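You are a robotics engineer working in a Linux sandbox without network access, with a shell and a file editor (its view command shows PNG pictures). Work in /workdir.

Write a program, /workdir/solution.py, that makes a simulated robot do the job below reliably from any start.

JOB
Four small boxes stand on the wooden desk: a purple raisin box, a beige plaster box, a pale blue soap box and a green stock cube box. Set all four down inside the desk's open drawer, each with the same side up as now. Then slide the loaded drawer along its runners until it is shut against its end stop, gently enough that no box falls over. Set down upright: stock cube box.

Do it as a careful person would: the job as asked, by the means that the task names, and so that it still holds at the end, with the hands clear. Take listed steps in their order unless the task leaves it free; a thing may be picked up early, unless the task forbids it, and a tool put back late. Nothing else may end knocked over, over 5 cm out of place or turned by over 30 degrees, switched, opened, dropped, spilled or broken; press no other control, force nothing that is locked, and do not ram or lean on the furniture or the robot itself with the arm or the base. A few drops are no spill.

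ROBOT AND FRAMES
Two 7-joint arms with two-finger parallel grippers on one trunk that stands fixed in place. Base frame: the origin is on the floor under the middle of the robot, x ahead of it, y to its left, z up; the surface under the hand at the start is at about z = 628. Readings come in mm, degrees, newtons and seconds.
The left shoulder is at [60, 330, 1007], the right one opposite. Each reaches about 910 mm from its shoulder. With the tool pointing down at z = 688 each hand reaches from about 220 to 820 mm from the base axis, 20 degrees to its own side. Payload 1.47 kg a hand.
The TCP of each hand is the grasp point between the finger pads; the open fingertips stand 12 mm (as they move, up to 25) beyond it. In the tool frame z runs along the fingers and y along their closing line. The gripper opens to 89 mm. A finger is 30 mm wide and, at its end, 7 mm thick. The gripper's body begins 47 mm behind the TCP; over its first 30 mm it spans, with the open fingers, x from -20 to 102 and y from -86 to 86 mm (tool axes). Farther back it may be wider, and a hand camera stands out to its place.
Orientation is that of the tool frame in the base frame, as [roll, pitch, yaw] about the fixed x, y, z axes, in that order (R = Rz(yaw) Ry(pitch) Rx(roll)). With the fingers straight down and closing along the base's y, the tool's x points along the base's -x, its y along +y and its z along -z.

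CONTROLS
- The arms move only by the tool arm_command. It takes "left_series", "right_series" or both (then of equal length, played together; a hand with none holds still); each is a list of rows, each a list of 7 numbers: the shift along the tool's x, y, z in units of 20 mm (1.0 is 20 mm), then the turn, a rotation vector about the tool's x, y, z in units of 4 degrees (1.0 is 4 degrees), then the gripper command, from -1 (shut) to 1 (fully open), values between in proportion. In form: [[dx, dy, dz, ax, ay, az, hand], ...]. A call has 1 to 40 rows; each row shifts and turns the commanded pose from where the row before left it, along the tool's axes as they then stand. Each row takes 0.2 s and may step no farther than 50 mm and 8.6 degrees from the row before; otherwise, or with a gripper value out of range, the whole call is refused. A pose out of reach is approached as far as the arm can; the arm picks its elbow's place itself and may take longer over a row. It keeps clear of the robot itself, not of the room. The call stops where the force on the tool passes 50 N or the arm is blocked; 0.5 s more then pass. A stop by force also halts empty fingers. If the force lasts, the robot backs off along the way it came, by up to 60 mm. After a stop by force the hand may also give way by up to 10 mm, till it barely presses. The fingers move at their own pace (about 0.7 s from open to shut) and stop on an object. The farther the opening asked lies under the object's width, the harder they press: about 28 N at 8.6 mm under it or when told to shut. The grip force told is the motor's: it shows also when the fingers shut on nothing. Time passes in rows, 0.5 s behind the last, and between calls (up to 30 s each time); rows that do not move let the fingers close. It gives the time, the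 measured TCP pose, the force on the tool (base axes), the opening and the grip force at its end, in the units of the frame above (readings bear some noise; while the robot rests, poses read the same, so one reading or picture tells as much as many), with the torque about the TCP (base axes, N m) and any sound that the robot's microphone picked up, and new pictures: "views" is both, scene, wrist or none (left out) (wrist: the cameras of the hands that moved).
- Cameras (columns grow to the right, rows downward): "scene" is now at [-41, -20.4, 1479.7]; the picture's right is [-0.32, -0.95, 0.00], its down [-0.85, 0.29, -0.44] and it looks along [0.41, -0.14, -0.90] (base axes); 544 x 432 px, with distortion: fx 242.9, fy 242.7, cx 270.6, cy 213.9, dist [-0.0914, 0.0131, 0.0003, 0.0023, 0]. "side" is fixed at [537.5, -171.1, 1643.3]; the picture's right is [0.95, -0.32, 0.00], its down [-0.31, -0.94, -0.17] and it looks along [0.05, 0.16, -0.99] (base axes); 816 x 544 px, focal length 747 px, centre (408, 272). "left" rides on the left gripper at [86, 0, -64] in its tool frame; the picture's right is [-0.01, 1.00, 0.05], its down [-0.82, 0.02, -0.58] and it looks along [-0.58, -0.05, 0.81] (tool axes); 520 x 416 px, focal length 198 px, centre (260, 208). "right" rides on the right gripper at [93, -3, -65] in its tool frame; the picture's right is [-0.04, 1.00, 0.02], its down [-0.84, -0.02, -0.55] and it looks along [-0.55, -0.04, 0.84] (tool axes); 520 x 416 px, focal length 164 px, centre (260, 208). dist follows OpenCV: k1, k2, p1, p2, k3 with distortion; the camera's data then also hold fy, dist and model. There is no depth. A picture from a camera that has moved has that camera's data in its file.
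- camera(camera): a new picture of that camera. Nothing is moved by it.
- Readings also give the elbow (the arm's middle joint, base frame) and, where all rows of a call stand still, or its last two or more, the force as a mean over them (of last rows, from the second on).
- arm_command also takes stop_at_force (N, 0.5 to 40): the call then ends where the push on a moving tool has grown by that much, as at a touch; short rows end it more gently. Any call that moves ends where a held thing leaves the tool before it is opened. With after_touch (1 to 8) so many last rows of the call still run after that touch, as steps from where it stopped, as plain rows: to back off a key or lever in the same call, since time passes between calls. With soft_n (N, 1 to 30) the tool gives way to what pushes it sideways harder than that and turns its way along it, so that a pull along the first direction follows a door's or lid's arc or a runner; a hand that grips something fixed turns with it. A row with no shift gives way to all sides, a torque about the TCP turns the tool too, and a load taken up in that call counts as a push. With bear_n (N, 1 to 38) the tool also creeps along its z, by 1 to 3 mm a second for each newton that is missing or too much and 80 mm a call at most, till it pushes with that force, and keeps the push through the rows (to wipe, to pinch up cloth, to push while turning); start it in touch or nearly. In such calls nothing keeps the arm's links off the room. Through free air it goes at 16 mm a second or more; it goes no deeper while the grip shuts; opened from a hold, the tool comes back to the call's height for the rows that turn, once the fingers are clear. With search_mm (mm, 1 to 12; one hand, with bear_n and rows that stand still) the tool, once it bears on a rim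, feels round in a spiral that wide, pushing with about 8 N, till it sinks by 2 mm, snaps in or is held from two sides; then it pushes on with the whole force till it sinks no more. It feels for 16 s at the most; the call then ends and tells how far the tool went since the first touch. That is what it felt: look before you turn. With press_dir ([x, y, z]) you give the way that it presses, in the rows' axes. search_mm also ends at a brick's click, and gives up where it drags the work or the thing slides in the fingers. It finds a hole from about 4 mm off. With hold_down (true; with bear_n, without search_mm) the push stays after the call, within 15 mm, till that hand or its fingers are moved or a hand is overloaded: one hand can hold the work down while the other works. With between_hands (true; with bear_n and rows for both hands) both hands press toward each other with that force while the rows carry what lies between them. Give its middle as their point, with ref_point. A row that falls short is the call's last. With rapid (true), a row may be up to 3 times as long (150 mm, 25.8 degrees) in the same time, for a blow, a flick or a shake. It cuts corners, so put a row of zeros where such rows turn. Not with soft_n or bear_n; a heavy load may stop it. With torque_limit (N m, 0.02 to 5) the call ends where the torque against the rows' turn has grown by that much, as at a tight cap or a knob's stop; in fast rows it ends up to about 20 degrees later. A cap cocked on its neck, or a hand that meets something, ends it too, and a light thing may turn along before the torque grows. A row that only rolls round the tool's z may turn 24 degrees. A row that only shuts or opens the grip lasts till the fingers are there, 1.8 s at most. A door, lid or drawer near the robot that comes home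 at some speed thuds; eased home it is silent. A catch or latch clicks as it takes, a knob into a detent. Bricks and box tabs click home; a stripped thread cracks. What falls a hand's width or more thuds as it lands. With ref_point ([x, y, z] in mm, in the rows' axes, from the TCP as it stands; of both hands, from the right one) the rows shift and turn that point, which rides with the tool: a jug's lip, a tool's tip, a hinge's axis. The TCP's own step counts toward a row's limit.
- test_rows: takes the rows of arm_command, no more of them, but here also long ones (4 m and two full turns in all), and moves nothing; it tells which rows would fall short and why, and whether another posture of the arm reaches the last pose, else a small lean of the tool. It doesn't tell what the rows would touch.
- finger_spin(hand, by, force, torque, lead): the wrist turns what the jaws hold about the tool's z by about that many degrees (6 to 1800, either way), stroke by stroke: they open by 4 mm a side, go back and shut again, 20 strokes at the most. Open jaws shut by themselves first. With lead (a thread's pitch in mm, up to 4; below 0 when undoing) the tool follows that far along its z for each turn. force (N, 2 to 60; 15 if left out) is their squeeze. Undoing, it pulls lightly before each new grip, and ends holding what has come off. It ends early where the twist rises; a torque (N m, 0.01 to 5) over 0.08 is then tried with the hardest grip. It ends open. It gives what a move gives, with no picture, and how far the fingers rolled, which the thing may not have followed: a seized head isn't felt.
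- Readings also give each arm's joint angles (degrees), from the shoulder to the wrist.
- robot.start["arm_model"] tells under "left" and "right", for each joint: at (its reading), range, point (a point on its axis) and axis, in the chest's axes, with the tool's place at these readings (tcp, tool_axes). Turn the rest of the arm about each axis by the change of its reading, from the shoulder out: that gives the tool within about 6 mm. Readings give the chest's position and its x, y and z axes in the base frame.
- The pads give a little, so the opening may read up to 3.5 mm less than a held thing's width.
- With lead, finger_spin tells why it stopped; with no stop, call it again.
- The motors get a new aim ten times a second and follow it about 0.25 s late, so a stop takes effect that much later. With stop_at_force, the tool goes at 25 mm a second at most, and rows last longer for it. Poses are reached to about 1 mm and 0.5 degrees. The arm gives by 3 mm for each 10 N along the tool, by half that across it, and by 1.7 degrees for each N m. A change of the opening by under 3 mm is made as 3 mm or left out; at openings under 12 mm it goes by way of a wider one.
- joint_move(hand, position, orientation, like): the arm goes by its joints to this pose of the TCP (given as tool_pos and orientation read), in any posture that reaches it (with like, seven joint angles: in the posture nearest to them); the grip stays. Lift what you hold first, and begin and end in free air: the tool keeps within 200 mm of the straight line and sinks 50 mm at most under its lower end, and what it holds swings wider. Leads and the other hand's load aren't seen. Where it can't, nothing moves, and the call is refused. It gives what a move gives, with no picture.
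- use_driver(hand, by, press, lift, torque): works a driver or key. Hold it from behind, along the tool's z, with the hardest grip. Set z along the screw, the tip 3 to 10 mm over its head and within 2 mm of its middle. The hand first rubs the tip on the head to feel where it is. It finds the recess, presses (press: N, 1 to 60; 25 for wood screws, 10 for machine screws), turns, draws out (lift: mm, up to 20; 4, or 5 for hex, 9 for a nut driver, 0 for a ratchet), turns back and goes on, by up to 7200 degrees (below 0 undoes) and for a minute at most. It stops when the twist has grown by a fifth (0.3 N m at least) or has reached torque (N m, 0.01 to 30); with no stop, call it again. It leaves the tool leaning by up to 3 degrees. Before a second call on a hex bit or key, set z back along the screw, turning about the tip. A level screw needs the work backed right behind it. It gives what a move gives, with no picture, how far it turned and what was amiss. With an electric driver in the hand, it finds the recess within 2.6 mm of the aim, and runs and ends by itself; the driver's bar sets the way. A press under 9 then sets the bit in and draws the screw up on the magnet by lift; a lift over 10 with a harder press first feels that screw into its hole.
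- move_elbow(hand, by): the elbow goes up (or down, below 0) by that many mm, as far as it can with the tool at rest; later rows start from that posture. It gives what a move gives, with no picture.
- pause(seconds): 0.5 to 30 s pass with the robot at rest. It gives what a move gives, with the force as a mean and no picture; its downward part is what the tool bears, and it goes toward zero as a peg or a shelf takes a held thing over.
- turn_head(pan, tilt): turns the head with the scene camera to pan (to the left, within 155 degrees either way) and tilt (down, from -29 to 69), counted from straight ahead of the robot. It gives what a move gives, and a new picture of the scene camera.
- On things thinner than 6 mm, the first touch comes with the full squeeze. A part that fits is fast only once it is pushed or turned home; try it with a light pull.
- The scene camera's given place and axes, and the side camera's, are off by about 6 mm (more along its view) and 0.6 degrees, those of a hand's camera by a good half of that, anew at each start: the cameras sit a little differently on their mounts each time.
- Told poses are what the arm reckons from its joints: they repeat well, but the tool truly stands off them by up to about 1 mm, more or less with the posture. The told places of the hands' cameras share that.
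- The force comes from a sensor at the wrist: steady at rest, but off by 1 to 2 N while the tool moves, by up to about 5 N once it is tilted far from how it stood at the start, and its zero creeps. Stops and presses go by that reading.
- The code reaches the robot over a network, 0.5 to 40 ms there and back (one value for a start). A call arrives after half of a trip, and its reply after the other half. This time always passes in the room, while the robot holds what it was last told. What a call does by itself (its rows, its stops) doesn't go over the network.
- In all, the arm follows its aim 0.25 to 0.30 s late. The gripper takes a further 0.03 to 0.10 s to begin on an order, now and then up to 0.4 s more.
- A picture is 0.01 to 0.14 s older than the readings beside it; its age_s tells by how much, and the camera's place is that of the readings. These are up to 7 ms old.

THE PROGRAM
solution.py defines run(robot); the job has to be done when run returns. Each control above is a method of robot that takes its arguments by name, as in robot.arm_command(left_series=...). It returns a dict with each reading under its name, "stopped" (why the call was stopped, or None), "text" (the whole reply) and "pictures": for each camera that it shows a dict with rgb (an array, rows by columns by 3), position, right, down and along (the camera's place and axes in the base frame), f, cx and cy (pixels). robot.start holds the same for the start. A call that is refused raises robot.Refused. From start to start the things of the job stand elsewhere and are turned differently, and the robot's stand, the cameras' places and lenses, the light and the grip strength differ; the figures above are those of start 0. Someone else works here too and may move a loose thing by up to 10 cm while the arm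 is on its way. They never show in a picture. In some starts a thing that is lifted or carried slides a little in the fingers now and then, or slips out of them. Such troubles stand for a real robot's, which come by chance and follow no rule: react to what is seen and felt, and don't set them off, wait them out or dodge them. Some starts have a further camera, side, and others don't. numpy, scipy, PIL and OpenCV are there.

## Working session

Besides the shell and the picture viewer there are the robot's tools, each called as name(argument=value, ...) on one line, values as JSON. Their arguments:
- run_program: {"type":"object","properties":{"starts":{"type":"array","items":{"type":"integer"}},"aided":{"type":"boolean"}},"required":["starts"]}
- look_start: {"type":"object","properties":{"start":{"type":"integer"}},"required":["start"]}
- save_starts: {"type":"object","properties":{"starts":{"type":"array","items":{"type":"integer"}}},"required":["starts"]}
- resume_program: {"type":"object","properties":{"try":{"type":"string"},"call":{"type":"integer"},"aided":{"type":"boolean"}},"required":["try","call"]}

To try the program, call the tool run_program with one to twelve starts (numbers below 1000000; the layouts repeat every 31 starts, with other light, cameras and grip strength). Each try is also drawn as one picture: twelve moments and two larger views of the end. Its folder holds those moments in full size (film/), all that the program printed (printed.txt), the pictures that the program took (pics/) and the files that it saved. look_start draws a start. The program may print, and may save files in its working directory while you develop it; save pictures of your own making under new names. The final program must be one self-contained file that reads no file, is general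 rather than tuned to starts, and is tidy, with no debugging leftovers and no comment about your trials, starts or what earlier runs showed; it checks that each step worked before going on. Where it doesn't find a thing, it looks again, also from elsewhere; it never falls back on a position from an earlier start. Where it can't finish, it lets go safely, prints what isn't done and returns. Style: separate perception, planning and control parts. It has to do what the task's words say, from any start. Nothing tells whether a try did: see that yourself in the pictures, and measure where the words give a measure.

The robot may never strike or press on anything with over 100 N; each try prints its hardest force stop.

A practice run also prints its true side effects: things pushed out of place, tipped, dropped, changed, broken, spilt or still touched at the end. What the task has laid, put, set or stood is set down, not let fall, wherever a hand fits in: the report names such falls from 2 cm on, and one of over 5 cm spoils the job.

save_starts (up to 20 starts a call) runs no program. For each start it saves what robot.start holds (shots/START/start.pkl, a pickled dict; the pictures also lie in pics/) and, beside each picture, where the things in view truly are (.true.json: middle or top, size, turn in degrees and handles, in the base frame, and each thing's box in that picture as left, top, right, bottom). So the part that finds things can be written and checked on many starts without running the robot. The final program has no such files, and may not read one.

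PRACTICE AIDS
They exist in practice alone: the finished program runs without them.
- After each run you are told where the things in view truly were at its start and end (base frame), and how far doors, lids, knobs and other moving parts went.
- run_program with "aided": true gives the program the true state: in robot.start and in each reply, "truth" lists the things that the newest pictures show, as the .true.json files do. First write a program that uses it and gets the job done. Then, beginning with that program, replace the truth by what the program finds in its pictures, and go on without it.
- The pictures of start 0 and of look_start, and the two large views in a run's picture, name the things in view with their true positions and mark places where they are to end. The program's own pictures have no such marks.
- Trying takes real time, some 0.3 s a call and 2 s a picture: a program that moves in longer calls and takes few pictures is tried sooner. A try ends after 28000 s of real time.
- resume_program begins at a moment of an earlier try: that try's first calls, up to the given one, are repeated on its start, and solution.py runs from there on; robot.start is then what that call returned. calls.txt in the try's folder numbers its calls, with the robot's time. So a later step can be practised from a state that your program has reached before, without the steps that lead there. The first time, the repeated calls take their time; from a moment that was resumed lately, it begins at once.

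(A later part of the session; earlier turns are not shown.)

```bash
cd /workdir && sed -n 420,640p src/d_plan.py; cat src/e_control.py
```

```text
        waiting = [box for box in self.scene.waiting() if box.rolls_needed < 2]
        while waiting:
            for box in waiting:
                if box not in options:
                    near = [b for b in standing if b is not box]
                    options[box] = [g for hand in hands for g in self.grasps(hand, box, near)]
            ranked = sorted((g for box in waiting for g in options[box]),
                            key=lambda g: g.reach.cost + 1.0 * (g.hand != last_hand))
            choice = self._first_with_places(ranked)
            if choice is None:
                break
            order.append(choice)
            taken, last_hand = choice[0].box, choice[0].hand
            waiting.remove(taken)
            standing.remove(taken)
            options = {box: options[box] for box in waiting if taken.distance(box.middle) > 170}
        return order

    def _first_with_places(self, grasps, in_drawer=True):
        """The first grasp that leaves a good choice of places, else the one that leaves most."""
        tried, best = [], None
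        for grasp in grasps:
            if any(g.box is grasp.box and g.hand == grasp.hand
                   and (np.abs(g.load.pose - grasp.load.pose) < (0.1, 0.1, 0.1, 15)).all()
                   for g in tried):
                continue
            tried.append(grasp)
            places = self.places(grasp, in_drawer)
            if places and (best is None or len(places) > 2 * len(best[1])):
                best = grasp, places
            if len(places) >= 30 or len(tried) >= (8 if best else 30):
                break
        return best

    def arrange(self, order):
        """Places for the first box of an order, best for the boxes that follow first."""
        beam = [(0.0, [])]
        for grasp, places in order:
            centres, radii = carried(np.array([place.reach.tool for place in places]),
                                     self.laden_balls(grasp, release_gap(grasp.width)))
            low = centres[0, :, 2] - radii < self.scene.desk.frame[2, 3]
            lower = centres[:, low], radii[low]
            own, rooms, grown = np.array([place.reach.cost for place in places]), {}, []
            spots = np.array([place.box.middle for place in places])
            for total, chosen in beam:
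                room = np.full(len(places), FAR)
                for place in chosen:
                    if id(place) not in rooms:
                        rooms[id(place)] = Obstacles([place.box]).clearance(*lower)
                    room = np.minimum(room, rooms[id(place)])
                cost = total + own + squeeze_cost(room, 18) / 2
                free = [i for i in np.argsort(cost) if room[i] > 5]
                grown += [(cost[i], chosen + [places[i]])
                          for i in spread_out(spots, free, 5 if chosen else 24)]
            if not grown:
                break
            beam = sorted(grown, key=lambda entry: entry[0])[:120]
        firsts = {id(chosen[0]): chosen[0] for _, chosen in beam if chosen}
        return list(firsts.values())

    def carry(self, grasp, now, tool, place):
        """Tool poses that take a gripped box, low over the desk, to above its place, or None."""
        hand, load, desk = grasp.hand, grasp.load, self.scene.desk
        start, end = inverse(desk.frame) @ [tool @ load.pose, place.box.pose]
        heights = load.half[2] + np.array([desk.floor + 20, 36, 48, 68, 100])
        routes = level_routes(start, end, heights)
        turns = np.abs(np.diff(routes[..., :3, :3], axis=0)).max((2, 3))
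        strides = np.maximum(norm(np.diff(routes[..., :3, 3], axis=0)), 120 * turns)
        cost = (strides * (40 + self._fall(load, routes[1:, :, :3, 3]))).sum(0)
        gone = np.pad(strides.cumsum(0), ((1, 0), (0, 0)))

        tools = desk.frame @ routes @ inverse(load.pose)
        balls = self.laden_balls(grasp, grasp.width)
        beside = self.obstacles(hand, self.scene.boxes.values()).plus(self.mounts)
        ends = beside.clearance(*carried(np.array([tool, place.reach.tool]), balls)) - 2.5
        needed = np.minimum(ends[0] + 0.04 * gone, ends[1] + 0.04 * (gone[-1] - gone)).clip(max=12)
        for part in np.array_split(np.argsort(cost), 12):
            sinking = [tools[-1, part] + share * (place.reach.tool - tools[-1, part])
                       for share in (0.33, 0.67, 1)]
            postures, through = self.arms[hand].follow(np.tile(now, (len(part), 1)),
                                                       [*tools[:, part], *sinking])
            part, postures = part[through], postures[:len(tools), through]
            room = self.room(hand, postures, balls, self.everything(hand))
            clear = (room > needed[:, part]).all(0)
            if clear.any():
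                way = tools[:, part[clear][0]]
                low = shift(z=42) @ place.reach.tool
                roomy = place.room > 12 and way[-1, 2, 3] > low[2, 3]
                return np.array([*way, low]) if roomy else way
        return None

    def _fall(self, load, middles):
        """How bad a fall of the load would be from these places, which are in the desk frame."""
        desk, (x, y, z) = self.scene.desk, np.moveaxis(middles, -1, 0)
        (near, _), (_, half) = desk.inside
        over_top = (x > 15) & (y < desk.left_end - 15)
        over_floor = (x > near + 20) & (np.abs(y) < half - 20)
        fall = z - load.half[2] - np.select([over_top, over_floor], [0, desk.floor], -700)
        for box in self.scene.boxes.values():
            beneath = desk.to_base(middles) * (1, 1, 0) + box.middle * Z
            fall += 150 * (box.distance(beneath) < load.half[:2].mean())
        return np.maximum(fall, 0)

    # ---- Preparing a box that cannot be stored as it stands ----

    def regrasp(self, hands, box):
        """A grasp and places on the desk that bring a box nearer to being stored, or None."""
        neighbours = self.scene.neighbours(box)
        for rolling in (True, False):
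            grasps = [g for hand in hands for g in self.grasps(hand, box, neighbours, rolling)]
            choice = self._first_with_places(sorted(grasps, key=lambda g: g.reach.cost), False)
            if choice is None:
                continue
            grasp, places = choice
            rated = []
            for place in sorted(places[:40], key=lambda place: place.reach.cost)[:16]:
                onward = self.grasps(grasp.hand, place.box, neighbours)
                if onward:
                    rated.append((place.reach.cost + onward[0].reach.cost, len(rated), place))
            if rated:
                return grasp, [place for *_, place in sorted(rated)]
        return None

    def drag(self, hand, box, most_cost):
        """A way to draw the box to where the hand has an easy enough grasp, or None."""
        arm, balls = self.arms[hand], self.arms[hand].hand_balls(Drag.GAP)
        tilt, bearing = grid(np.radians([0, 20, 35, 45, 54, -20, -35, -45, -54]),
                             np.arange(0, 360, 15) * DEG)
        tools = turn(Z, bearing) @ turn(Y, tilt) @ DOWN
        pads, radii = carried(tools, pad_balls(Drag.GAP) * (1, 0, 1, 1))
        lowest = pads[..., 2:] < pads[..., 2:].min(1, keepdims=True) + 0.1
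        touch = (pads * lowest).sum(1) / lowest.sum(1) - radii[0] * Z
        tools = shift(*(box.middle + box.half[2] * Z - touch).T) @ tools
        neighbours = self.scene.neighbours(box)
        obstacles = self.obstacles(hand, neighbours)
        solid = obstacles.plus(self.scene.desk.supports())
        clear = solid.clearance(*carried(tools, balls)) > 6
        reaches = self.reaches(hand, tools[clear], 45 * Z, (tilt[clear] / (30 * DEG)) ** 2,
                               arm.hand_balls(FULL_GAP), obstacles.plus([box]))
        reaches = sorted(reaches.values(), key=lambda reach: reach.cost)
        for move in self._free_moves(hand, box, obstacles)[:12] if reaches else ():
            grasps = self.grasps(hand, replace(box, pose=move @ box.pose), neighbours)
            if not grasps or grasps[0].reach.cost > most_cost:
                continue
            for reach in reaches:
                way = between(reach.tool, move @ reach.tool, 4)
                postures, through = arm.follow(reach.posture[None], way[:, None])
                if through[0] and self.room(hand, postures, balls, solid).min() > 6:
                    return Drag(hand, box, reach, move)
        return None

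    def _free_moves(self, hand, box, obstacles):
        """Shifts of a box that keep it on the desk and meet nothing, the most promising first."""
        desk = self.scene.desk
        length, bearing = grid((40, 75, 110), np.arange(0, 360, 15) * DEG)
        moves = shift(*(length * [np.cos(heading(box.pose) + bearing),
                                  np.sin(heading(box.pose) + bearing)]))
        ways = np.array([between(box.pose, move @ box.pose, 10) for move in moves])
        outline = outline_balls(box.half)
        room = obstacles.clearance(*carried(ways, outline))
        ends = ways[:, -1, :3, 3]
        x, y, _ = desk.local(ends).T
        tipping = np.abs(np.c_[np.cos(bearing), np.sin(bearing)]) * 1.3 * box.half[2]
        steady = (tipping < box.half[:2]).all(1)
        free = room.min(1) > min(obstacles.clearance(*carried(box.pose[None], outline))[0], 6) - 1
        good = steady & free & (x > 25) & (y < desk.left_end - 25)
        cost = norm(ends - self.arms[hand].shoulder) - 3 * room[:, -1].clip(max=35) + 0.3 * length
        return moves[good][np.argsort(cost[good])]

    # ---- Pushing the drawer ----

    def best_strokes(self, hands, working, posture):
        """Strokes of one hand that take the drawer as far as it can be pushed in one go."""
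        for until in self.scene.desk.opening * np.array([0, 0.35, 0.6, 0.8]):
            found = [stroke for hand in hands for stroke in
                     self.strokes(hand, posture if hand == working else self.idle[hand], until)]
            if found:
                best = min(found, key=lambda stroke: stroke.cost + (stroke.hand != working))
                return [stroke for stroke in found if stroke.hand == best.hand]
        return []

    def strokes(self, hand, now, until):
        """Ways to push the drawer from where it stands to an opening, the best first."""
        arm, desk = self.arms[hand], self.scene.desk
        tilt, bearing, spin, across, depth = grid(
            np.radians([0, 12, 28, 42, 52]), np.radians([-50, -25, 0, 25, 50]),
            np.arange(0, 360, 30) * DEG, (-170, -110, -55, 55, 110, 170), (22, 40, 62))
        touch = turn(Z, bearing) @ turn(Y, -tilt) @ turn(Z, spin) @ DOWN
        pads, radii = carried(touch, pad_balls(0))
        foremost = pads[np.arange(len(pads)), pads[..., 0].argmax(1)]
        target = np.c_[np.full(len(pads), desk.RECESS - radii[0]), across, desk.front_top - depth]
        touch = shift(*(target - foremost).T) @ touch

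        ended = replace(desk, opening=until)
        behind_pads = np.vstack([linkage_balls(0), arm.housing])
        balls = arm.hand_balls(0)
        at_end = desk.frame @ shift(-until) @ touch
        start = desk.frame @ shift(-desk.opening - Stroke.LEAD) @ touch
        obstacles = self.everything(hand)
        room = np.minimum.reduce([
            Obstacles([ended.top(), ended.knob()]).clearance(*carried(at_end, balls)),
            Obstacles([ended.front()]).clearance(*carried(at_end, behind_pads)) + 8,
            obstacles.plus(self.mounts).clearance(*carried(start, balls))])
        good = np.flatnonzero(room > 10)
        if not len(good):
            return []
        q, reached = arm.solve(start[good])
        good, q = good[reached], q[reached]
        if not len(good):
            return []
        ways = [desk.frame @ shift(-opening) @ touch[good]
                for opening in np.linspace(desk.opening, until - 20, 9)]
        postures, through = arm.follow(q, ways)
        postures = np.concatenate([q[None], postures])
        through &= self.link_room(hand, postures, obstacles).min(0) > 10
        cost = (arm.strain(postures).max(0) + squeeze_cost(room[good], 20) / 2
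                + np.abs(across[good]) / 100 + np.abs(bearing[good]) + np.abs(np.sin(spin[good]))
                + 0.2 * np.abs(q - now).max(1))
        return [Stroke(hand, touch[good[k]], until, q[k], cost[k])
                for k in np.argsort(cost) if through[k]]


# ======================================================================================
# Control
# ======================================================================================

class Trouble(Exception):
    """A step did not go as planned."""


class Body:
    """The robot's readings and motions, in poses, postures and views."""

    MOST_ROWS = 38

    def __init__(self, robot):
        self.robot, self.reading = robot, dict(robot.start)
        chest = make_pose(self.reading["chest position"], np.array(self.reading["chest axes"]).T)
        self.arms, self.asked_gap = {}, {}
        self.mounts = {"scene": Mount(4, 0.4), "left": Mount(2, 0.22), "right": Mount(2, 0.22)}
        for hand in HANDS:
            lens = inverse(self.tool(hand)) @ camera_pose(robot.start["pictures"][hand])
            self.arms[hand] = Arm(robot.start["arm_model"][hand], chest, lens)
            self.asked_gap[hand] = self.gap(hand)
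        self.first_views = {camera: self.view(camera, robot.start["pictures"][camera])
                            for camera in self.mounts}

    def _call(self, control, **arguments):
        """Runs a control and gives the reason why it was stopped, if any."""
        try:
            reply = getattr(self.robot, control)(**arguments)
        except self.robot.Refused as refusal:
            raise Trouble(f"{control} was refused: {refusal}") from refusal
        self.reading.update(reply)
        return reply["stopped"]

    def tool(self, hand):
        rotation = Rotation.from_euler("xyz", self.reading[f"{hand}_orientation"], degrees=True)
        return make_pose(self.reading[f"{hand}_tool_pos"], rotation.as_matrix())

    def posture(self, hand):
        return np.radians(self.reading[f"{hand}_joint angles"])

    def gap(self, hand):
        return self.reading[f"{hand}_finger_gap"]

    def force(self, hand):
        return np.array(self.reading[f"{hand}_force"])

    def holds(self, hand):
        """Whether something keeps the fingers from the opening that they were asked for."""
        return (self.gap(hand) > self.asked_gap[hand] + 2.5
                and self.reading[f"{hand}_grip_force"] > 6)

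    def view(self, camera, picture):
        balls = []
        for hand, arm in self.arms.items():
            balls += [np.column_stack(arm.link_balls(self.posture(hand))),
                      np.column_stack(carried(self.tool(hand), arm.hand_balls(self.gap(hand)))),
                      [(*(arm.shoulder - drop * Z), 60) for drop in (70, 140, 210)]]
        wide_open = camera in HANDS and self.gap(camera) > FULL_GAP - 1
        fingertips = Fingertips(self.tool(camera), self.gap(camera)) if wide_open else None
        return View(picture, self.mounts[camera], np.vstack(balls), fingertips)

    def look(self, camera):
        """A picture taken once the robot has come to rest."""
        self.rest()
        self._call("camera", camera=camera)
        return self.view(camera, self.reading["pictures"][camera])

    def look_around(self, pan_degrees, tilt_degrees):
        self._call("turn_head", pan=pan_degrees, tilt=tilt_degrees)
        return self.look("scene")

    def rest(self):
        self._call("pause", seconds=0.5)

    def swing(self, hand, q):
        """Goes to a posture by the joints or, if that is refused, along the tool's way there."""
        way = self.arms[hand].tool(np.linspace(self.posture(hand), q, 12))
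        angles = Rotation.from_matrix(way[-1, :3, :3]).as_euler("xyz", degrees=True)
        try:
            return self._call("joint_move", hand=hand, position=way[-1, :3, 3].tolist(),
                              orientation=angles.tolist(), like=np.degrees(q).tolist())
        except Trouble:
            say('joint_move refused')  #DEV
            return self.slide(hand, way[1:])

    def slide(self, hand, goals, speed=100.0, **limits):
        """Goes straight to a pose, or through a stack of poses, at `speed` mm a second."""
        poses = [self.tool(hand)]
        for goal in goals.reshape(-1, 4, 4):
            way = inverse(poses[-1]) @ goal
            length = max(norm(way[:3, 3]), 200 * norm(rotation_vector(way[:3, :3])))
            poses.extend(between(poses[-1], goal, int(length / (0.2 * speed)) + 1))
        steps = inverse(poses[:-1]) @ poses[1:]
        rows = np.c_[steps[:, :3, 3] / 20, rotation_vector(steps[:, :3, :3]) / (4 * DEG)]
        for part in np.array_split(rows, len(rows) // self.MOST_ROWS + 1):
            stopped = self._play(hand, part, **limits)
            if stopped:
                return stopped
        return None

    def set_gap(self, hand, gap):
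        self.asked_gap[hand] = float(np.clip(gap, 0, FULL_GAP))
        return self._play(hand, np.zeros((2, 6)))

    def _play(self, hand, rows, **limits):
        grip = min(2 * self.asked_gap[hand] / FULL_GAP - 1, 1.0)
        series = [row + [grip] for row in rows.tolist()]
        return self._call("arm_command", **{f"{hand}_series": series}, **limits)
```

```bash
cd /workdir && cat src/f_job.py; cat build.sh ed.py
```

```text
class Motions:
    """Moves one hand at a time along planned ways, and does the steps that touch things."""

    def __init__(self, body, scene):
        self.body, self.scene = body, scene
        self.planner = Planner(body.arms, scene)
        self.hand = None    # the one at work

    def plan(self, as_parked=False):
        """The planner, told where the arms are, or that the working one can make way."""
        planner, now = self.planner, self.body.posture(self.hand)
        planner.idle = {hand: self.body.posture(hand) for hand in HANDS}
        if as_parked:
            planner.idle[self.hand] = [*planner.rest_postures(self.hand, now), now][0]
        return planner

    def travel(self, postures, grasp=None):
        """Goes to the first of the postures that has a clear way. Gives its index, or None."""
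        body, hand = self.body, self.hand
        balls = (self.planner.laden_balls(grasp, body.gap(hand)) if grasp
                 else body.arms[hand].hand_balls(body.gap(hand)))
        for index, goal in enumerate(postures):
            for _ in range(3):
                planner, now = self.plan(), body.posture(hand)
                obstacles = planner.everything(hand)
                if planner.room(hand, now[None], balls, obstacles)[0] < -15:
                    say('stuck', hand)  #DEV
                    return None
                path = planner.path(hand, now, goal, balls, obstacles)
                if path is None:
                    say('no path', hand)  #DEV
                    break
                if self._follow(path, grasp):
                    return index
        return None

    def _follow(self, path, grasp):
        """Tells whether the arm kept near enough to the path to go it to the end."""
        body, hand = self.body, self.hand
        for q in path:
            stopped = body.swing(hand, q)
            if grasp:
                self._keep(grasp)
            if stopped:
                raise Trouble(f"the {hand} arm was stopped on its way: {stopped}")
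            if np.abs(body.posture(hand) - q).max() > 4 * DEG: say('off', np.degrees(body.posture(hand) - q).round(), q is path[-1])  #DEV
            if np.abs(body.posture(hand) - q).max() > 6 * DEG and q is not path[-1]:
                return False
        return True

    def park(self):
        now = self.body.posture(self.hand)
        postures = self.plan().rest_postures(self.hand, now)
        parked = any(np.abs(q - now).max() < 4 * DEG for q in postures)
        return parked or self.travel(postures) is not None

    def use(self, hand):
        if hand != self.hand:
            self.park()
            self.hand = hand

    def view(self, eye, xs, ys, z):
        """A view of a level rectangle from near the eye, both in the desk frame, or None."""
        body, desk, hand = self.body, self.scene.desk, self.hand
        targets = desk.to_base(np.array(grid(np.linspace(*xs, 6), np.linspace(*ys, 6), [z])).T)
        postures = self.plan().viewpoints(hand, body.posture(hand), body.first_views[hand],
                                          desk.to_base(eye), targets)
        return None if self.travel(postures[:3]) is None else body.look(hand)

    def _hover(self, hand, box, reach, least_share):
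        """Goes above a box and looks at it. Gives the reach, corrected by what was seen."""
        self.use(hand)
        planned = box.pose
        if self.travel([reach.posture]) is None:
            raise Trouble(f"there is no clear way to the {box.name}")
        self._check(box, least_share)
        correction = box.pose @ inverse(planned)
        return replace(reach, tool=correction @ reach.tool, above=correction @ reach.above)

    def _check(self, box, least_share):
        view = self.body.look(self.hand)
        confirmed = self.scene.confirms(view, box, least_share)
        view.drop_image()
        dev_errors(self.scene, [box])  #DEV
        if not confirmed and least_share > 0:
            self.scene.lost(box)
            raise Trouble(f"the {box.name} does not show where it was expected")

    def _sink(self, goal, speed, force):
        """Goes down to a pose or till it touches, and gives the height that is left."""
        self.body.slide(self.hand, goal, speed, stop_at_force=force)
        return self.body.tool(self.hand)[2, 3] - goal[2, 3]

    def _let_go(self, reach, gap):
        """Opens the fingers this far, and takes them up and away."""
        self.body.set_gap(self.hand, gap)
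        self.body.slide(self.hand, np.array([reach.above, reach.standoff]), 70)
        self.body.set_gap(self.hand, FULL_GAP)

    def _keep(self, grasp):
        if not self.body.holds(self.hand):
            raise Trouble(f"the {grasp.box.name} slipped out of the fingers")

    def grip(self, grasp, least_share):
        body, hand, box = self.body, grasp.hand, grasp.box
        reach = self._hover(hand, box, grasp.reach, least_share)
        try:
            body.set_gap(hand, grasp.gap)
            body.slide(hand, reach.above)
            if self._sink(reach.tool, 25, 6) > 3:
                raise Trouble(f"the fingers met something on their way round the {box.name}")
            self._check(box, least_share / 3)
            unloaded = body.force(hand)
            body.set_gap(hand, grasp.width - 9)
            say('grip', body.gap(hand), round(grasp.width, 1), body.reading[hand + '_grip_force'], body.force(hand))  #DEV
            jammed = norm((body.force(hand) - unloaded)[:2]) > 8
            if jammed or not body.holds(hand) or body.gap(hand) > grasp.width + 4:
                raise Trouble(f"the fingers did not close on the {box.name} as expected")
        except Trouble:
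            self._let_go(reach, grasp.gap)
            raise
        self.scene.taken(box)
        way_out = self.scene.desk.way_out(box)
        if way_out.any():
            body.slide(hand, shift(*way_out) @ body.tool(hand), 25, stop_at_force=10)
        if box.askew:
            body.slide(hand, shift(*way_out) @ reach.above, 25, stop_at_force=10)

    def _carry(self, grasp, places):
        """Takes the gripped box to above one of the places, and gives that place."""
        body, hand = self.body, self.hand
        self._keep(grasp)
        for place in places:
            way = self.plan().carry(grasp, body.posture(hand), body.tool(hand), place)
            if way is not None:
                stopped = body.slide(hand, way[0], 50) or body.slide(hand, way[1:], 130)
                self._keep(grasp)
                if stopped:
                    raise Trouble(f"the {hand} arm was stopped on its way: {stopped}")
                if (np.abs(body.tool(hand) - way[-1]) < (0.05, 0.05, 0.05, 5)).all():
                    return place
                say('carry fell short')  #DEV
                break
        say('carry by joints')  #DEV
        body.slide(hand, shift(z=45) @ body.tool(hand), 50)
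        self._keep(grasp)
        index = self.travel([place.reach.posture for place in places], grasp)
        if index is None:
            raise Trouble(f"there is no clear way for the {grasp.box.name}")
        body.slide(hand, places[index].reach.above)
        return places[index]

    def put(self, grasp, places):
        """Sets the gripped box down, by touch, at the first of the places that takes it."""
        body, hand, places = self.body, self.hand, places[:5]
        while places:
            place = self._carry(grasp, places)
            dev_held(self, grasp)  #DEV
            over, below = body.tool(hand), shift(z=-8) @ place.reach.tool
            if self._sink(shift(z=14) @ place.reach.tool, 25, 5) < 2:
                left = self._sink(below, 7, 3)
            else:
                self._keep(grasp)
                left = self._sink(below, 7, 10)     # a box that hangs askew is pressed level
            say('set', round(left - 8, 1), body.force(hand), body.gap(hand))  #DEV
            if left < 28 and body.holds(hand):
                self._let_go(place.reach, release_gap(grasp.width))
                self.scene.placed(place.box)
                return self._check(place.box, 0.5)
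            body.slide(hand, over, 60)
            self._keep(grasp)
            places.remove(place)
        raise Trouble(f"something is in the way of the {grasp.box.name}")

    def drag(self, drag, least_share):
        body, hand = self.body, drag.hand
        reach = self._hover(hand, drag.box, drag.reach, least_share)
        body.set_gap(hand, drag.GAP)
        body.slide(hand, reach.above)
        on_top = 1 < self._sink(shift(z=-8) @ reach.tool, 12, 3) < 15
        if on_top:
            now = body.tool(hand)
            body.slide(hand, drag.move @ now, 20, bear_n=5, press_dir=(-now[2, :3]).tolist())
        body.slide(hand, shift(z=45) @ body.tool(hand), 60)
        body.set_gap(hand, FULL_GAP)
        if not on_top:
            raise Trouble(f"the fingertips did not land on the {drag.box.name}")

    def push(self, stroke):
        """Does a stroke, and tells whether the drawer's end stop was felt."""
        body, hand, desk = self.body, stroke.hand, self.scene.desk
        inward = desk.frame[:3, 0]

        def opening():
            return (stroke.tool(desk, 0) - body.tool(hand))[:3, 3] @ inward

        def pressure():
            return (unloaded - body.force(hand)) @ inward

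        body.slide(hand, stroke.tool(desk, desk.opening + stroke.LEAD), 40)
        unloaded, at_stop = body.force(hand), False
        body.slide(hand, stroke.tool(desk, desk.opening - 8), 15, stop_at_force=40)
        body.slide(hand, stroke.tool(desk, max(stroke.until, 15)), 25,
                   stop_at_force=float(np.clip(45 - pressure(), 8, 25)))
        enough = min(max(pressure(), 0) + 12, 46)
        say('pushed', round(opening(), 1), round(pressure(), 1))  #DEV
        for _ in range(0 if stroke.until else 4):
            before = opening()
            stopped = body.slide(hand, stroke.tool(desk, before - 28), 4,
                                 stop_at_force=float(np.clip(enough - pressure(), 4, 40)))
            say('end', round(opening(), 1), round(pressure(), 1), bool(stopped), 'heard' in body.reading['text'])  #DEV
            if before - opening() < 1.5 or opening() < -15:
                at_stop = bool(stopped) and abs(opening()) < 15
                break
        self.scene.drawer_moved(0.0 if at_stop else opening())
        body.slide(hand, stroke.tool(desk, opening() + 40), 40)
        return at_stop


# ======================================================================================
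# The job
# ======================================================================================

class Job:
    # In the desk frame: where to look from, and the x range, y range and height to look at.
    SURVEY = [((50, 150, 340), (-200, 330), (-100, 300), 0),
              ((-120, 30, 300), (-300, 50), (-230, 230), -40),
              ((270, 170, 300), (0, 350), (-100, 290), 0)]
    FRONT_VIEW = ((-220, 30, 160), (-120, 50), (-230, 230), -40)
    ELSEWHERE = np.array([(0, 0, 0), (-70, 60, -50), (20, -90, 40), (-60, -40, 90)])

    def __init__(self, robot):
        self.body, self.scene = Body(robot), Scene()
        self.motions = Motions(self.body, self.scene)
        self.hands = []     # those that are free to move
        self.approaches, self.drags = Counter(), Counter()     # so far, for each box
        self.dead_ends, self.shut = 0, False

    def run(self):
        self.find_desk()
        self.choose_hands()
        self.load_drawer()
        self.shut_drawer()

    def find_desk(self):
        views = list(self.body.first_views.values())
        for heads in ([], [(0, 50), (35, 55), (-35, 55)], [(80, 55), (-80, 55)]):
            views += [self.body.look_around(*head) for head in heads]
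            if self.scene.locate_desk(views):
                dev_errors(self.scene, [])  #DEV
                return
        raise Trouble("the desk with the open drawer was not found")

    def choose_hands(self):
        """Parks the farther arm, and leaves the nearer one at work."""
        body, desk, motions = self.body, self.scene.desk, self.motions
        middle, furniture = desk.to_base([60, 100, 0]), Obstacles(desk.keep_out())
        for hand in sorted(HANDS, key=lambda h: norm(body.arms[h].shoulder - middle)):
            balls = body.arms[hand].hand_balls(FULL_GAP)
            if motions.planner.room(hand, body.posture(hand)[None], balls, furniture)[0] > 0:
                motions.hand = hand
                if not self.hands or motions.park():
                    self.hands.append(hand)
        if not self.hands:
            raise Trouble("neither arm has room to move")
        motions.hand = self.hands[0]

    def survey(self, spot=None):
        """Looks the desk and the drawer over, again from elsewhere while a box is missing.

        A spot where a box was lost is also looked at from close by.
        """
        for round_, offset in enumerate(self.ELSEWHERE):
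            sights = [(eye + offset, *sight) for eye, *sight in self.SURVEY]
            if spot is not None:
                x, y, z = spot
                eyes = level_pose(*spot, round_ + np.arange(3) * 120 * DEG) @ shift(140, 0, 215)
                sights += [(eye[:3, 3], (x - 110, x + 110), (y - 110, y + 110), z) for eye in eyes]
            views = [view for sight in sights if (view := self.motions.view(*sight))]
            if len(views) > 1:
                self.scene.survey(views)
                dev_errors(self.scene, self.scene.boxes.values())  #DEV
                for view in views:
                    view.drop_image()
                if not self.scene.missing():
                    return
            elif len(self.hands) > 1:
                self.motions.use(other(self.motions.hand))

    def load_drawer(self):
        """Stores box after box, till a survey shows them all in the drawer."""
        scene, spot = self.scene, None
        for _ in range(14):
            try:
                self.survey(spot if scene.missing() else None)
                self.leave_wedged()
                if not scene.waiting() or self.dead_ends > 2:
                    break
                for _ in range(8):
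                    if not (scene.waiting() and self.store_one()):
                        break
            except Trouble as trouble:
                print(f"Looking again, as {trouble}.")
                say('TROUBLE', trouble)  #DEV
                spot = scene.desk.beneath(self.body.tool(self.motions.hand)[:3, 3])
                self.free_hand()
        if scene.missing() or not all(map(scene.desk.shuts_over, scene.boxes.values())):
            raise Trouble("not all boxes could be stored")

    def leave_wedged(self):
        """A box that fell into the drawer right side up stays there, unless it is easy to grip."""
        scene, planner = self.scene, self.motions.plan(as_parked=True)
        for box in filter(scene.lies_right, scene.waiting()):
            if all(grasp.reach.cost > 4 for hand in self.hands
                   for grasp in planner.grasps(hand, box, scene.neighbours(box))):
                print(f"The {box.name} is left where it fell in the drawer.")
                scene.placed(box)

    def store_one(self):
        """Stores the easiest box, or else prepares one. Tells whether the scene is still known."""
        planner = self.motions.plan(as_parked=True)
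        order = planner.pick_order(self.hands, self.motions.hand)
        cost = order[0][0].reach.cost if order else np.inf
        for box in self.scene.waiting() if cost > 7 else ():
            if box.rolls_needed or box.askew or self.scene.desk.holds(box):
                regrasp = not order and planner.regrasp(self.hands, box)
                if regrasp:
                    say('regrasp')  #DEV
                    self.move_box(*regrasp)
                    return True
            elif self.drags[box.name] < 2:
                for hand in self.hands:
                    drag = planner.drag(hand, box, min(cost - 3, 8))
                    if drag:
                        say('drag', box.name, hand, round(cost, 1), drag.move[:3, 3], drag.reach.tool[:3, 2])  #DEV
                        self.drags[box.name] += 1
                        self.motions.drag(drag, 0.3)
                        return False
        if not order:
            self.dead_ends += 1
            raise Trouble("no box can be gripped")
        self.move_box(order[0][0], planner.arrange(order))
        return True

    def move_box(self, grasp, places):
        """Where close looks keep doubting a box that surveys find, they are trusted less."""
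        name = grasp.box.name
        say('plan', grasp.box.name, grasp.hand, 'cost %.1f tilt %.0f room %.1f gap %.0f' % (grasp.reach.cost, np.degrees(np.arccos(-grasp.reach.tool[2, 2].clip(-1, 1))), grasp.room, grasp.gap), 'rolls' * bool(grasp.box.rolls_needed))  #DEV
        self.approaches[name] += 1
        self.motions.grip(grasp, 0.75 - 0.25 * self.approaches[name])
        self.approaches[name] = 0
        self.motions.put(grasp, places)

    def free_hand(self):
        """Opens the working hand; what it still holds is first lowered onto what lies beneath."""
        body, hand = self.body, self.motions.hand
        if body.holds(hand):
            now = body.tool(hand)
            if not body.slide(hand, shift(z=-250) @ now, 25, stop_at_force=5):
                raise Trouble("there is nothing beneath the box to set it on")
            body.set_gap(hand, release_gap(body.gap(hand)))
            body.slide(hand, now, 60)
        body.set_gap(hand, FULL_GAP)

    def shut_drawer(self):
        body, scene, motions = self.body, self.scene, self.motions
        for offset in self.ELSEWHERE:
            planner = motions.plan(as_parked=True)
            strokes = planner.best_strokes(self.hands, motions.hand, body.posture(motions.hand))
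            if not strokes:
                raise Trouble("the drawer's face is out of reach")
            motions.use(strokes[0].hand)
            body.set_gap(motions.hand, 0)
            index = motions.travel([stroke.posture for stroke in strokes[:8]])
            if index is None:
                raise Trouble("there is no clear way to the drawer's face")
            say('stroke', strokes[index].hand, strokes[index].until, round(strokes[index].cost, 1), strokes[index].touch[:3, 2:].T.round(1).ravel())  #DEV
            at_stop = motions.push(strokes[index])
            body.set_gap(motions.hand, FULL_GAP)
            eye, *sight = self.FRONT_VIEW
            view = motions.view(eye + offset / 3, *sight) or body.look("scene")
            scene.measure_opening(view)
            say('opening seen', scene.desk.opening, at_stop)  #DEV
            if at_stop and scene.desk.opening < 40:
                self.shut = True
                return
        raise Trouble("the drawer does not come to its end stop")

    def withdraw(self):
        if self.hands:
            self.free_hand()
            self.motions.park()

    def left_to_do(self):
        stored = [box.name for box in self.scene.stored()]
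        steps = [f"the {name} is not right side up in the drawer"
                 for name in BOX_SIZES if name not in stored]
        return steps + ([] if self.shut else ["the drawer is not shut"])


def run(robot):
    job = Job(robot)
    dev_begin(job)  #DEV
    for step in (job.run, job.withdraw):
        try:
            step()
        except Trouble as trouble:
            print(f"Giving up, as {trouble}.")
    left = job.left_to_do()
    print(f"Not done: {'; '.join(left)}." if left else "All four boxes are in the shut drawer.")
#!/bin/bash
cd /workdir
if [ "$1" = final ]; then cat src/[a-f]_*.py | grep -v '#DEV$' > solution.py; else cat src/[a-f]_*.py devtail.py $2 > solution.py; fi
python -c "import solution" && wc -l solution.py
import glob
def sub(a,b,n=1):
    hit=[f for f in sorted(glob.glob('/workdir/src/*.py')) if a in open(f).read()]
    assert len(hit)==1,(a,hit)
    s=open(hit[0]).read(); assert s.count(a)==n,(a,s.count(a)); open(hit[0],'w').write(s.replace(a,b))
```

```bash
cd /workdir && cat dev.py devtail.py rep.sh t27.py t28.py t29.py t30.py t31.py; ls runs runs/* | head -120; nproc; free -g
```

```text
import pickle,time,glob,json,sys,os
for f in sorted(glob.glob('/workdir/src/[a-f]_*.py')): exec(compile(open(f).read(),f,'exec'))
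exec(open('/workdir/devtail.py').read())
from summ import truth
np.set_printoptions(precision=1,suppress=True,linewidth=200)
exec(open('/workdir/truthlib.py').read())
def start(n): return pickle.load(open(f'/workdir/shots/{n}/start.pkl','rb'))
from types import SimpleNamespace as NS
from mont import mont
LOGS={int(p.split('start')[1].split('/')[0]):p for p in sorted(glob.glob('/workdir/runs/00[4-9]_*/log.pkl'))}
def body(n): return Body(NS(start=start(n)))
def start_views(n,side=False):
    B=body(n); return B,[B.view(c,p) for c,p in B.robot.start['pictures'].items() if side or c!='side']
def load(n,tags=None):
    L=pickle.load(open(LOGS[n] if n in LOGS else n,'rb'))
    st=dict(L[0][3]); st['pictures']={l[1]:l[2] for l in L if l[0]=='start'}
    B=Body(NS(start=st)); out=[]
    for tag,c,p,r,th in L:
        if c=='side' or tags and tag.split()[0] not in tags: continue
        B.reading.update(r); v=B.view(c,p); v.tag=tag; v.camera=c; v.th=th; out.append(v)
    return B,out
def bgr(v): return np.ascontiguousarray(np.clip(v.rgb[...,::-1],0,255).astype(np.uint8))
def derr(d,t):
    m=inverse(t.frame)@d.frame; return np.r_[m[:3,3],np.degrees(np.arctan2(m[1,0],m[0,0])),d.opening-t.opening]

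def draw(v,traces,things=(),k=2):
    im=cv2.resize(np.clip(v.rgb[...,::-1],0,255).astype(np.uint8),None,fx=k,fy=k,interpolation=cv2.INTER_CUBIC)
    f=lambda p:tuple(int(x) for x in np.round((p+.5)*k-.5))
    for t in traces:
        if t.view is not v: continue
        m=v.project(edge_points(t.thing)[t.index])
        for p,q,a,su in zip(m,t.pixels,t.agrees(),t.sureness):
            if not a and su>.3: cv2.line(im,f(p),f(q),(255,0,255))
            cv2.circle(im,f(p),1,(0,255,0) if a else (0,0,255),-1)
    for b in things:
        c=v.project(b.at(CORNERS))
        for i,j in EDGES: cv2.line(im,f(c[i]),f(c[j]),(255,255,0),1,cv2.LINE_AA)
    return im
def berr(b,t):
    return np.r_[b.middle-t.middle,(np.degrees(heading(b.pose)-heading(t.pose))+90)%180-90,2*(b.half-t.half)]
CC={'veneer':(0,110,200),'lining':(0,200,230),'dark':(50,50,50),'purple':(255,0,200),'maroon':(0,0,255),'blue':(255,100,0),'green':(0,255,0),'paper':(255,255,120)}
def classes(v):
    im=sum(v.shares[k][...,None]*np.array(c) for k,c in CC.items())+(1-v.share(CC))[...,None]*255
    return (im*(.4+.6*cv2.resize(np.float32(v.unmasked),tuple(v.size)))[...,None]).astype(np.uint8)

def records(folder):
    f=open(glob.glob(f'/workdir/runs/{folder}*/rec.pkl' if not os.path.exists(f'/workdir/runs/{folder}') else f'/workdir/runs/{folder}/rec.pkl')[0],'rb')
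    while True:
        try: c,a,r=pickle.load(f)
        except EOFError: return
        for p in r.get('pictures',{}).values(): p['rgb']=cv2.imdecode(p['rgb'],-1)
        yield c,a,r
class Diverged(BaseException): pass
class Replay:
    class Refused(Exception): pass
    def __init__(self,folder,until=1e9,out=sys.stdout):
        self.it=records(folder); self.start=next(self.it)[2]; self.replay=out; self.n=0; self.until=until
    def __getattr__(self,name):
        def call(**kw):
            self.n+=1
            c,a,r=next(self.it,(None,0,0))
            if c!=name or self.n>self.until: raise Diverged(self.n)
            if 'refused' in r: raise self.Refused(r['refused'])
            return r
        return call
def replay(folder,until=1e9,quiet=False):
    try: run(Replay(folder,until,open('/dev/null','w') if quiet else sys.stdout))
    except Diverged as e: print('stopped at',e)
    return DEV['job']
def rec_views(folder):
    it=records(folder); st=next(it)[2]; B=Body(NS(start=st)); th={}
    def take(r):
        t=r.get('truth') or []
        for x in (t['things'] if isinstance(t,dict) else t): th[x['name']]=x
    take(st)
    def gen():
        for n,(c,a,r) in enumerate(it,1):
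            B.reading.update(r); take(r)
            if c=='camera':
                v=B.view(a['camera'],r['pictures'][a['camera']]); v.n=n; v.camera=a['camera']; v.th=dict(th); yield v
    return B,gen()


import pickle, time
DEV = {}
TN={"raisin box":'box of raisins',"plaster box":'box of plasters',"soap box":'soap box',"stock cube box":'stock cube box'}
def say(*a):
    if 'f' in DEV:
        with np.printoptions(precision=1, suppress=True, legacy='1.25'):
            print(f"[{DEV['job'].body.reading['t']:.0f} #{DEV['n']}]", *a, file=DEV['f'], flush=True)
def dev_take(reply):
    t = reply.get('truth') or []
    for x in (t['things'] if isinstance(t, dict) else t): DEV['th'][x['name']] = x
def dev_save(control, arguments, reply):
    r = dict(reply); r['pictures'] = {c: dict(p, rgb=cv2.imencode('.png', np.asarray(p['rgb']))[1]) for c, p in (reply.get('pictures') or {}).items() if c != 'side'}
    pickle.dump((control, arguments, r), DEV['rec']); DEV['rec'].flush()
def dev_begin(job):
    replay = getattr(job.body.robot, 'replay', None) if 'replay' in dir(job.body.robot) else None
    DEV.update(job=job, f=replay or open('say.txt', 'w'), th={}, n=0, rec=open('/dev/null' if replay else 'rec.pkl', 'wb'))
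    dev_take(job.body.robot.start); dev_save('start', {}, job.body.robot.start)
    call = job.body._call
    def logged(control, **arguments):
        DEV['n'] += 1
        try: s = call(control, **arguments)
        except Trouble as e:
            dev_save(control, arguments, {'refused': str(e)}); say('REFUSED', e); raise
        dev_take(job.body.reading); dev_save(control, arguments, job.body.reading)
        text = job.body.reading['text']
        if s and 'as much as was asked' not in s: say('STOP', control, s[:150])
        if 'heard' in text: say('HEARD', text[text.index('heard'):][:80].split('\n')[0])
        return s
    job.body._call = logged
def dev_errors(scene, boxes):
    th = DEV.get('th')
    if not th: return
    out = []
    for b in boxes:
        t = th.get(TN[b.name])
        if t: out.append(f"{b.name[:3]} {norm(b.middle - t['centre']):.1f}/{(np.degrees(heading(b.pose)) - t['yaw'] + 90) % 180 - 90:.0f}" + (f" TILT{t['tilt']}" if t['tilt'] > 2 else ''))
    if out: say('  err', *out)
def dev_held(m, grasp):
    body, hand = m.body, m.hand
    if 'dev_drop' in globals(): dev_drop(m, grasp)
    if not DEV.get('th'): return
    body._call("camera", camera=hand); t = DEV['th'][TN[grasp.box.name]]
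    say('  held', (np.array(t['centre']) - (body.tool(hand) @ grasp.load.pose)[:3, 3]), t['tilt'])
#!/bin/bash
# unusual lines of the runs of one batch
for d in $(ls -d /workdir/runs/$1* | sort -V); do echo "== $(basename $d)"; python - $d <<'P'
import sys,re
for l in open(sys.argv[1]+'/say.txt'):
    w=l.split(); k=w[2]; num=[float(x) for x in re.findall(r'-?\d+\.?\d*',l.split(']',1)[1])]
    show=True
    if k=='found': show='True' in l or num[0]<.6
    elif k=='side': show=True
    elif k=='err': show='TILT' in l or max(num[::2])>3
    elif k=='plan': show=num[0]>5 or 'rolls' in l
    elif k=='confirm': show=num[0]<.3 or num[2]>7
    elif k=='grip': show=abs(num[0]-num[1]+1)>3 or num[2]<14 or max(map(abs,num[3:]))>4
    elif k=='held': show=max(map(abs,num[:3]))>9 or num[3]>9
    elif k=='set': show=not -3<num[0]<10
    elif k=='off': show=max(map(abs,num))>20
    elif k=='stroke': show=num[1]>3
    elif k=='pushed': show=num[1]>14
    elif k=='end': show=abs(num[0])>5 or 'True' not in l
    elif k=='HEARD': show=False
    elif k=='opening': show='True' in l and num[0]>24
    if show: print(l.rstrip()[:170])
P
done
from dev import *
np.set_printoptions(precision=2,suppress=True,linewidth=220,floatmode='fixed',sign=' ')
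out={}
def firsts():
    for f in sorted(glob.glob('runs/0*/rec.pkl')):
        f=f.split('/')[1]; B,vs=rec_views(f); V=list(itertools.islice(vs,3))
        if len(V)==3 and V[-1].th: yield f,V,V[-1].th
    for n in LOGS:
        B,V=load(n); V=[v for v in V if v.camera in HANDS and v.tag!='start'][:3]; yield str(n),V,truth(n)
for f,V,th in firsts():
    try: d=true_desk(th); bx={k:true_box(th,k) for k in TN}
    except KeyError: continue
    def tones(p,past=()): return np.vstack([sample(v.tones,v.project(p))[v.shows(p,past)] for v in V])
    top=np.median(tones(d.to_base(lattice((10,420),(-30,270),0,12))),0); fl=np.median(tones(d.to_base(lattice((d.face+30,0),d.inside[1],d.floor+1,12)),d.screens()),0)
    o=[top,fl]
    for k in ('plaster box','soap box'):
        t=tones(bx[k].at(lattice((-.7,.7),(-.7,.7),1,.1))); o.append(np.median(t[t[:,2]>np.percentile(t[:,2],55)],0))
    o=np.array(o); o[1:,2]-=top[2]; out[f]=o
pickle.dump(out,open('v/tones.pkl','wb'))
for f,o in sorted(out.items(),key=lambda x:x[1][2,1]): print(f'{f[-8:]:9s}',*o)
from dev import *
M=[]
for a in sys.argv[1:]:
    f,ns,name=a.split(':'); ns=list(map(int,ns.split(','))); name=[k for k in TN if k.startswith(name)][0]
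    B,vs=rec_views(f)
    for v in vs:
        if v.n in ns:
            d=true_desk(v.th); v.sort_colours(d); b=true_box(v.th,name)
            for reach in (9,5,3): tr=trace_outline(v,b,reach,[],[]); tr and adjust(tr,d,1.)
            p=v.project(b.at(CORNERS)); c=p.mean(0); r=max(np.abs(p-c).max()*1.3,30); k=130/r
            A=np.float32([[k,0,130-k*c[0]],[0,k,130-k*c[1]]])
            im,cl=(cv2.warpAffine(x,A,(260,260),flags=cv2.INTER_CUBIC) for x in (bgr(v),classes(v)))
            for t in tr:
                for q,ok in zip(v.project(edge_points(b)[t.index]),t.agrees()): cv2.circle(im,tuple((k*(q-c)+130).astype(int).tolist()),1,(0,255,0) if ok else (0,0,255),-1)
            cv2.putText(im,f'{f[9:]}#{v.n} {support(tr,b)[0]:.2f}',(4,14),0,.45,(0,255,255),1); M+=[im,cl]
        if v.n>=max(ns): break
cv2.imwrite('v/a.png',mont(M,6))
from dev import *
# replay up to a call, and store the planner's state
for a in sys.argv[1:]:
    f,n=a.split(':'); job=replay(f,until=int(n),quiet=True); sc=job.scene; sc.traces=[]; sc.prints={}
    P=job.motions.plan(as_parked=True); pickle.dump((P,job.hands,job.motions.hand),open(f'v/state_{f[9:]}_{n}.pkl','wb'))
from tplan import *
def state(k):
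    P,hands,h=pickle.load(open(f'v/state_{k}.pkl','rb')); sc=P.scene; d=sc.desk
    print('==',k,hands,h,'open',round(d.opening),[(x,d.local(P.arms[x].shoulder)) for x in HANDS])
    for b in list(sc.boxes.values())+sc.clutter: print('  ',getattr(b,'name','clutter'),d.local(b.pose[:3,3]),2*b.half,round(np.degrees(heading(inverse(d.frame)@b.pose))))
    return P,sc,d,hands,h
if __name__=='__main__':
  for k in sys.argv[1:]:
    P,sc,d,hands,h=state(k)
    for b in sc.waiting():
        for x in hands:
            g=P.grasps(x,b,sc.neighbours(b)); print('  ',b.name,x,len(g),[(desc(y),round(y.room,1),len(P.places(y))) for y in g[:3]])
from tplan import *
for n in range(31):
    P,sc,arms,hands=mk(n); sc.boxes={}; d=sc.desk; o=f'{n:2d} o{d.opening:.0f} bar {P.trunk[0].distance(d.to_base(lattice((17,17),(-217,217),-31,434))).ravel()} '
    for op in (200,250,275,300):
        d.opening=op; s=P.best_strokes(hands,hands[0],P.idle[hands[0]])
        o+=f'| {op}: '+(f'{len(s)} {s[0].hand[0]} u{s[0].until:.0f} c{s[0].cost:.1f} t{np.degrees(np.arccos(-s[0].touch[2,2].clip(-1,1))):.0f} ' if s else 'NONE ')
    print(o)
runs:
003_start0
004_start0
004_start11
004_start21
005_start12
005_start13
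005_start14
005_start17
005_start19
005_start24
005_start25
005_start3
005_start8
005_start9
006_start14
006_start19
006_start26
007_start100
007_start101
007_start102
007_start103
007_start104
007_start93
007_start94
007_start95
007_start96
007_start97
007_start98
007_start99
008_start108
008_start121
009_start136
009_start137
009_start138
009_start139
009_start140
009_start141
009_start142
009_start143
009_start144
009_start145
009_start148
009_start154
010_start141

runs/003_start0:
calls.txt
film
film.png
log.pkl
pics
printed.txt
solution.py

runs/004_start0:
calls.txt
film
film.png
log.pkl
pics
printed.txt
solution.py

runs/004_start11:
calls.txt
film
film.png
log.pkl
pics
printed.txt
solution.py

runs/004_start21:
calls.txt
film
film.png
log.pkl
pics
printed.txt
solution.py

runs/005_start12:
calls.txt
film
film.png
log.pkl
pics
printed.txt
say.txt
solution.py

runs/005_start13:
calls.txt
film
film.png
log.pkl
pics
printed.txt
say.txt
solution.py

runs/005_start14:
calls.txt
film
film.png
log.pkl
pics
printed.txt
say.txt
solution.py

runs/005_start17:
calls.txt
film
film.png
log.pkl
pics
printed.txt
say.txt
2
               total        used        free      shared  buff/cache   available
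Mem:               3           0           3           0           0           3
Swap:              0           0           0
```

```bash
cd /workdir && cat runs/010_start141/printed.txt | head -80; cat tplan.py t32.py t26.py truthlib.py
```

```text
50:49.9/0.0 40:40.0/0.1 36:36.0/0.1 40:40.0/0.1 36:36.0/0.1 45:45.0/0.0 36:36.0/0.1 33:32.9/0.0 36:36.0/0.1 33:32.9/0.0
38:38.1/0.1 33:32.9/0.1 29:29.4/1.5 29:29.4/1.8 38:38.4/0.0 33:33.5/0.1 27:28.8/5.4
38:37.5/0.0 33:33.5/0.0 28:29.1/3.6 28:29.1/3.5 38:38.1/0.0 33:32.9/0.2 27:28.8/4.5
38:37.5/0.1 33:32.9/0.0 27:28.8/5.3 27:28.8/5.2 38:37.5/0.0 33:32.5/0.0 27:28.8/5.5
38:37.5/0.0 33:32.5/0.1 26:28.5/7.8 26:28.5/7.1 38:38.4/0.2 33:33.2/0.1 27:28.8/6.3
38:38.4/0.0 33:33.2/0.1 25:28.5/10.2 25:28.5/9.7 38:38.1/0.0 33:32.9/0.1 27:28.8/4.8
38:37.5/0.1 33:32.9/0.1 24:27.9/13.2 24:27.9/13.7 38:37.5/0.0 33:32.9/0.1 27:28.8/5.4
38:37.5/0.0 33:32.5/0.1 23:27.6/15.8 23:27.6/15.5 38:38.1/0.2 33:33.2/0.1 27:28.5/3.8
38:38.4/0.1 33:33.2/0.1 22:26.7/14.8 22:26.7/14.5 38:38.4/0.1 33:33.5/0.0 27:27.3/0.1
38:38.4/0.1 33:33.2/0.2 21:25.1/15.6 21:25.1/15.3 38:38.1/0.1 33:32.9/0.0 27:27.3/0.3
38:38.1/0.1 33:33.2/0.0 20:25.1/16.7 20:25.1/16.4 38:37.5/0.0 33:32.9/0.2 27:27.3/0.5
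from dev import *
def mk(n):
    th=truth(n); B=body(n); desk=true_desk(th)
    sc=Scene(); sc.desk=desk; sc.boxes={k:true_box(th,k) for k in TN}; sc.clutter=[c.grown(2) for c in true_clutter(th,desk)]
    P=Planner(B.arms,sc); arms=B.arms; P.idle={h:arms[h].rest for h in HANDS}; hands=[]
    for h in HANDS:
        for q in P.rest_postures(h,P.idle[h]):
            if P.room(h,P.idle[h][None],arms[h].hand_balls(89),P.everything(h))[0]>0 and P.path(h,P.idle[h],q,arms[h].hand_balls(89),P.everything(h)): P.idle[h]=q; hands.append(h); break
    return P,sc,arms,hands
def desc(g): return f"{g.box.name[:3]} {g.hand[0]} c{g.reach.cost:.0f} t{np.degrees(np.arccos(-g.reach.tool[2,2].clip(-1,1))):.0f}"
if __name__=='__main__':
  for n in (map(int,sys.argv[1:]) if sys.argv[1:] else range(31)):
    P,sc,arms,hands=mk(n); o=f'{n:2d} '; h=None; tc=0
    while sc.waiting():
        order=P.pick_order(hands,h)
        if not order: o+=' NONE'; break
        g=order[0][0]; p=P.arrange(order)[0]; h=g.hand; del sc.boxes[g.box.name]
        q=arms[h].solve(g.reach.tool[None],g.reach.posture,slack=4*DEG)[0][0]; t0=time.time()
        w=P.carry(g,q,g.reach.tool,p); tc=max(tc,time.time()-t0)
        o+='| '+desc(g)+(' NOCARRY ' if w is None else ' L%.0f F%.0f '%(sc.desk.local((w[0]@g.load.pose)[:3,3])[2]-g.load.half[2],P._fall(g.load,sc.desk.local((w@g.load.pose)[:,:3,3])).max()))
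        sc.boxes[p.box.name]=p.box; sc.set_down.add(p.box.name)
    print(o,'%.1fs'%tc)
from t30 import *
P,sc,desk,hands,h=state('143_143'); self=P
for hand in HANDS:
  for lead in (20,10):
    arm=P.arms[hand]
    tilt, bearing, spin, across, depth = grid(np.radians([-12,0, 12, 28, 42, 52]), np.radians([-75,-50, -25, 0, 25, 50,75]),np.arange(0, 360, 30) * DEG, (-195,-170, -110, -55, 55, 110, 170,195), (14,22, 40, 62))
    touch = turn(Z, bearing) @ turn(Y, -tilt) @ turn(Z, spin) @ DOWN
    pads, radii = carried(touch, pad_balls(0))
    foremost = pads[np.arange(len(pads)), pads[..., 0].argmax(1)]
    target = np.c_[np.full(len(pads), desk.RECESS - radii[0]), across, desk.front_top - depth]
    touch = shift(*(target - foremost).T) @ touch
    start = desk.frame @ shift(-desk.opening - lead) @ touch; balls=arm.hand_balls(0); ob=P.everything(hand)
    room=ob.plus(P.mounts).clearance(*carried(start,balls))
    q,re=arm.solve(start); lr=P.link_room(hand,q,ob)
    print(hand,lead,'room>10',(room>10).sum(),'reach',re.sum(),'both',((room>10)&re).sum(),'+link',((room>10)&re&(lr>10)).sum(),'>4',((room>4)&re&(lr>4)).sum())
    g=(room>4)&re&(lr>4)
    for nm,v in (('tilt',tilt/DEG),('bear',bearing/DEG),('acr',across),('dep',depth)): print('   ',nm,dict(Counter(np.round(v[g]).astype(int).tolist())))
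    print('   ',np.degrees(q[g][:3]), np.sort(room[g])[-3:])
import glob,re,sys
for f in sorted(glob.glob(f'runs/{sys.argv[1]}*/say.txt')):
    o={}
    for l in open(f):
        w=l.split()
        if w[2]=='plan': n=w[3][:3]
        if w[2]=='grip': o.setdefault(n,[]).append(f'{w[3]}/{w[4]}/{w[5]}')
    print(f[5:17],' | '.join(f'{k} '+' '.join(v) for k,v in sorted(o.items(),reverse=True)))
TN={"raisin box":'box of raisins',"plaster box":'box of plasters',"soap box":'soap box',"stock cube box":'stock cube box'}
def true_desk(th):
    d=th['left desk drawer']; i=th['inside of the left desk drawer']
    h=np.array(d['handles'][0]); v=np.array(i['top'])-h
    a=.5*(np.radians(i['yaw']+90)+np.arctan2(v[1],v[0])); u=np.array([np.cos(a),np.sin(a),0])
    o=np.array(i['top'])+u*(d['now']-200)+[0,0,108]
    return Desk(level_pose(*o,a),d['now'])
def true_box(th,name):
    t=th[TN[name]]
    return Box(level_pose(*t['centre'],t['yaw']*DEG),np.array(t['size'])/2,name)
def true_speaker(th,desk):
    if 'speaker' in th:
        t=th['speaker']; h=t['foot_top_z'][1]-t['foot_top_z'][0]
        return Block(level_pose(*t['centre'],t['yaw']*DEG),np.array([55,65,95.] if h>150 else [55,95,65.]))
    return Block(desk.frame@level_pose(145,-88,95,-82*DEG),np.array([55,65,95.]))
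def true_clutter(th,desk): return [true_speaker(th,desk)]
```

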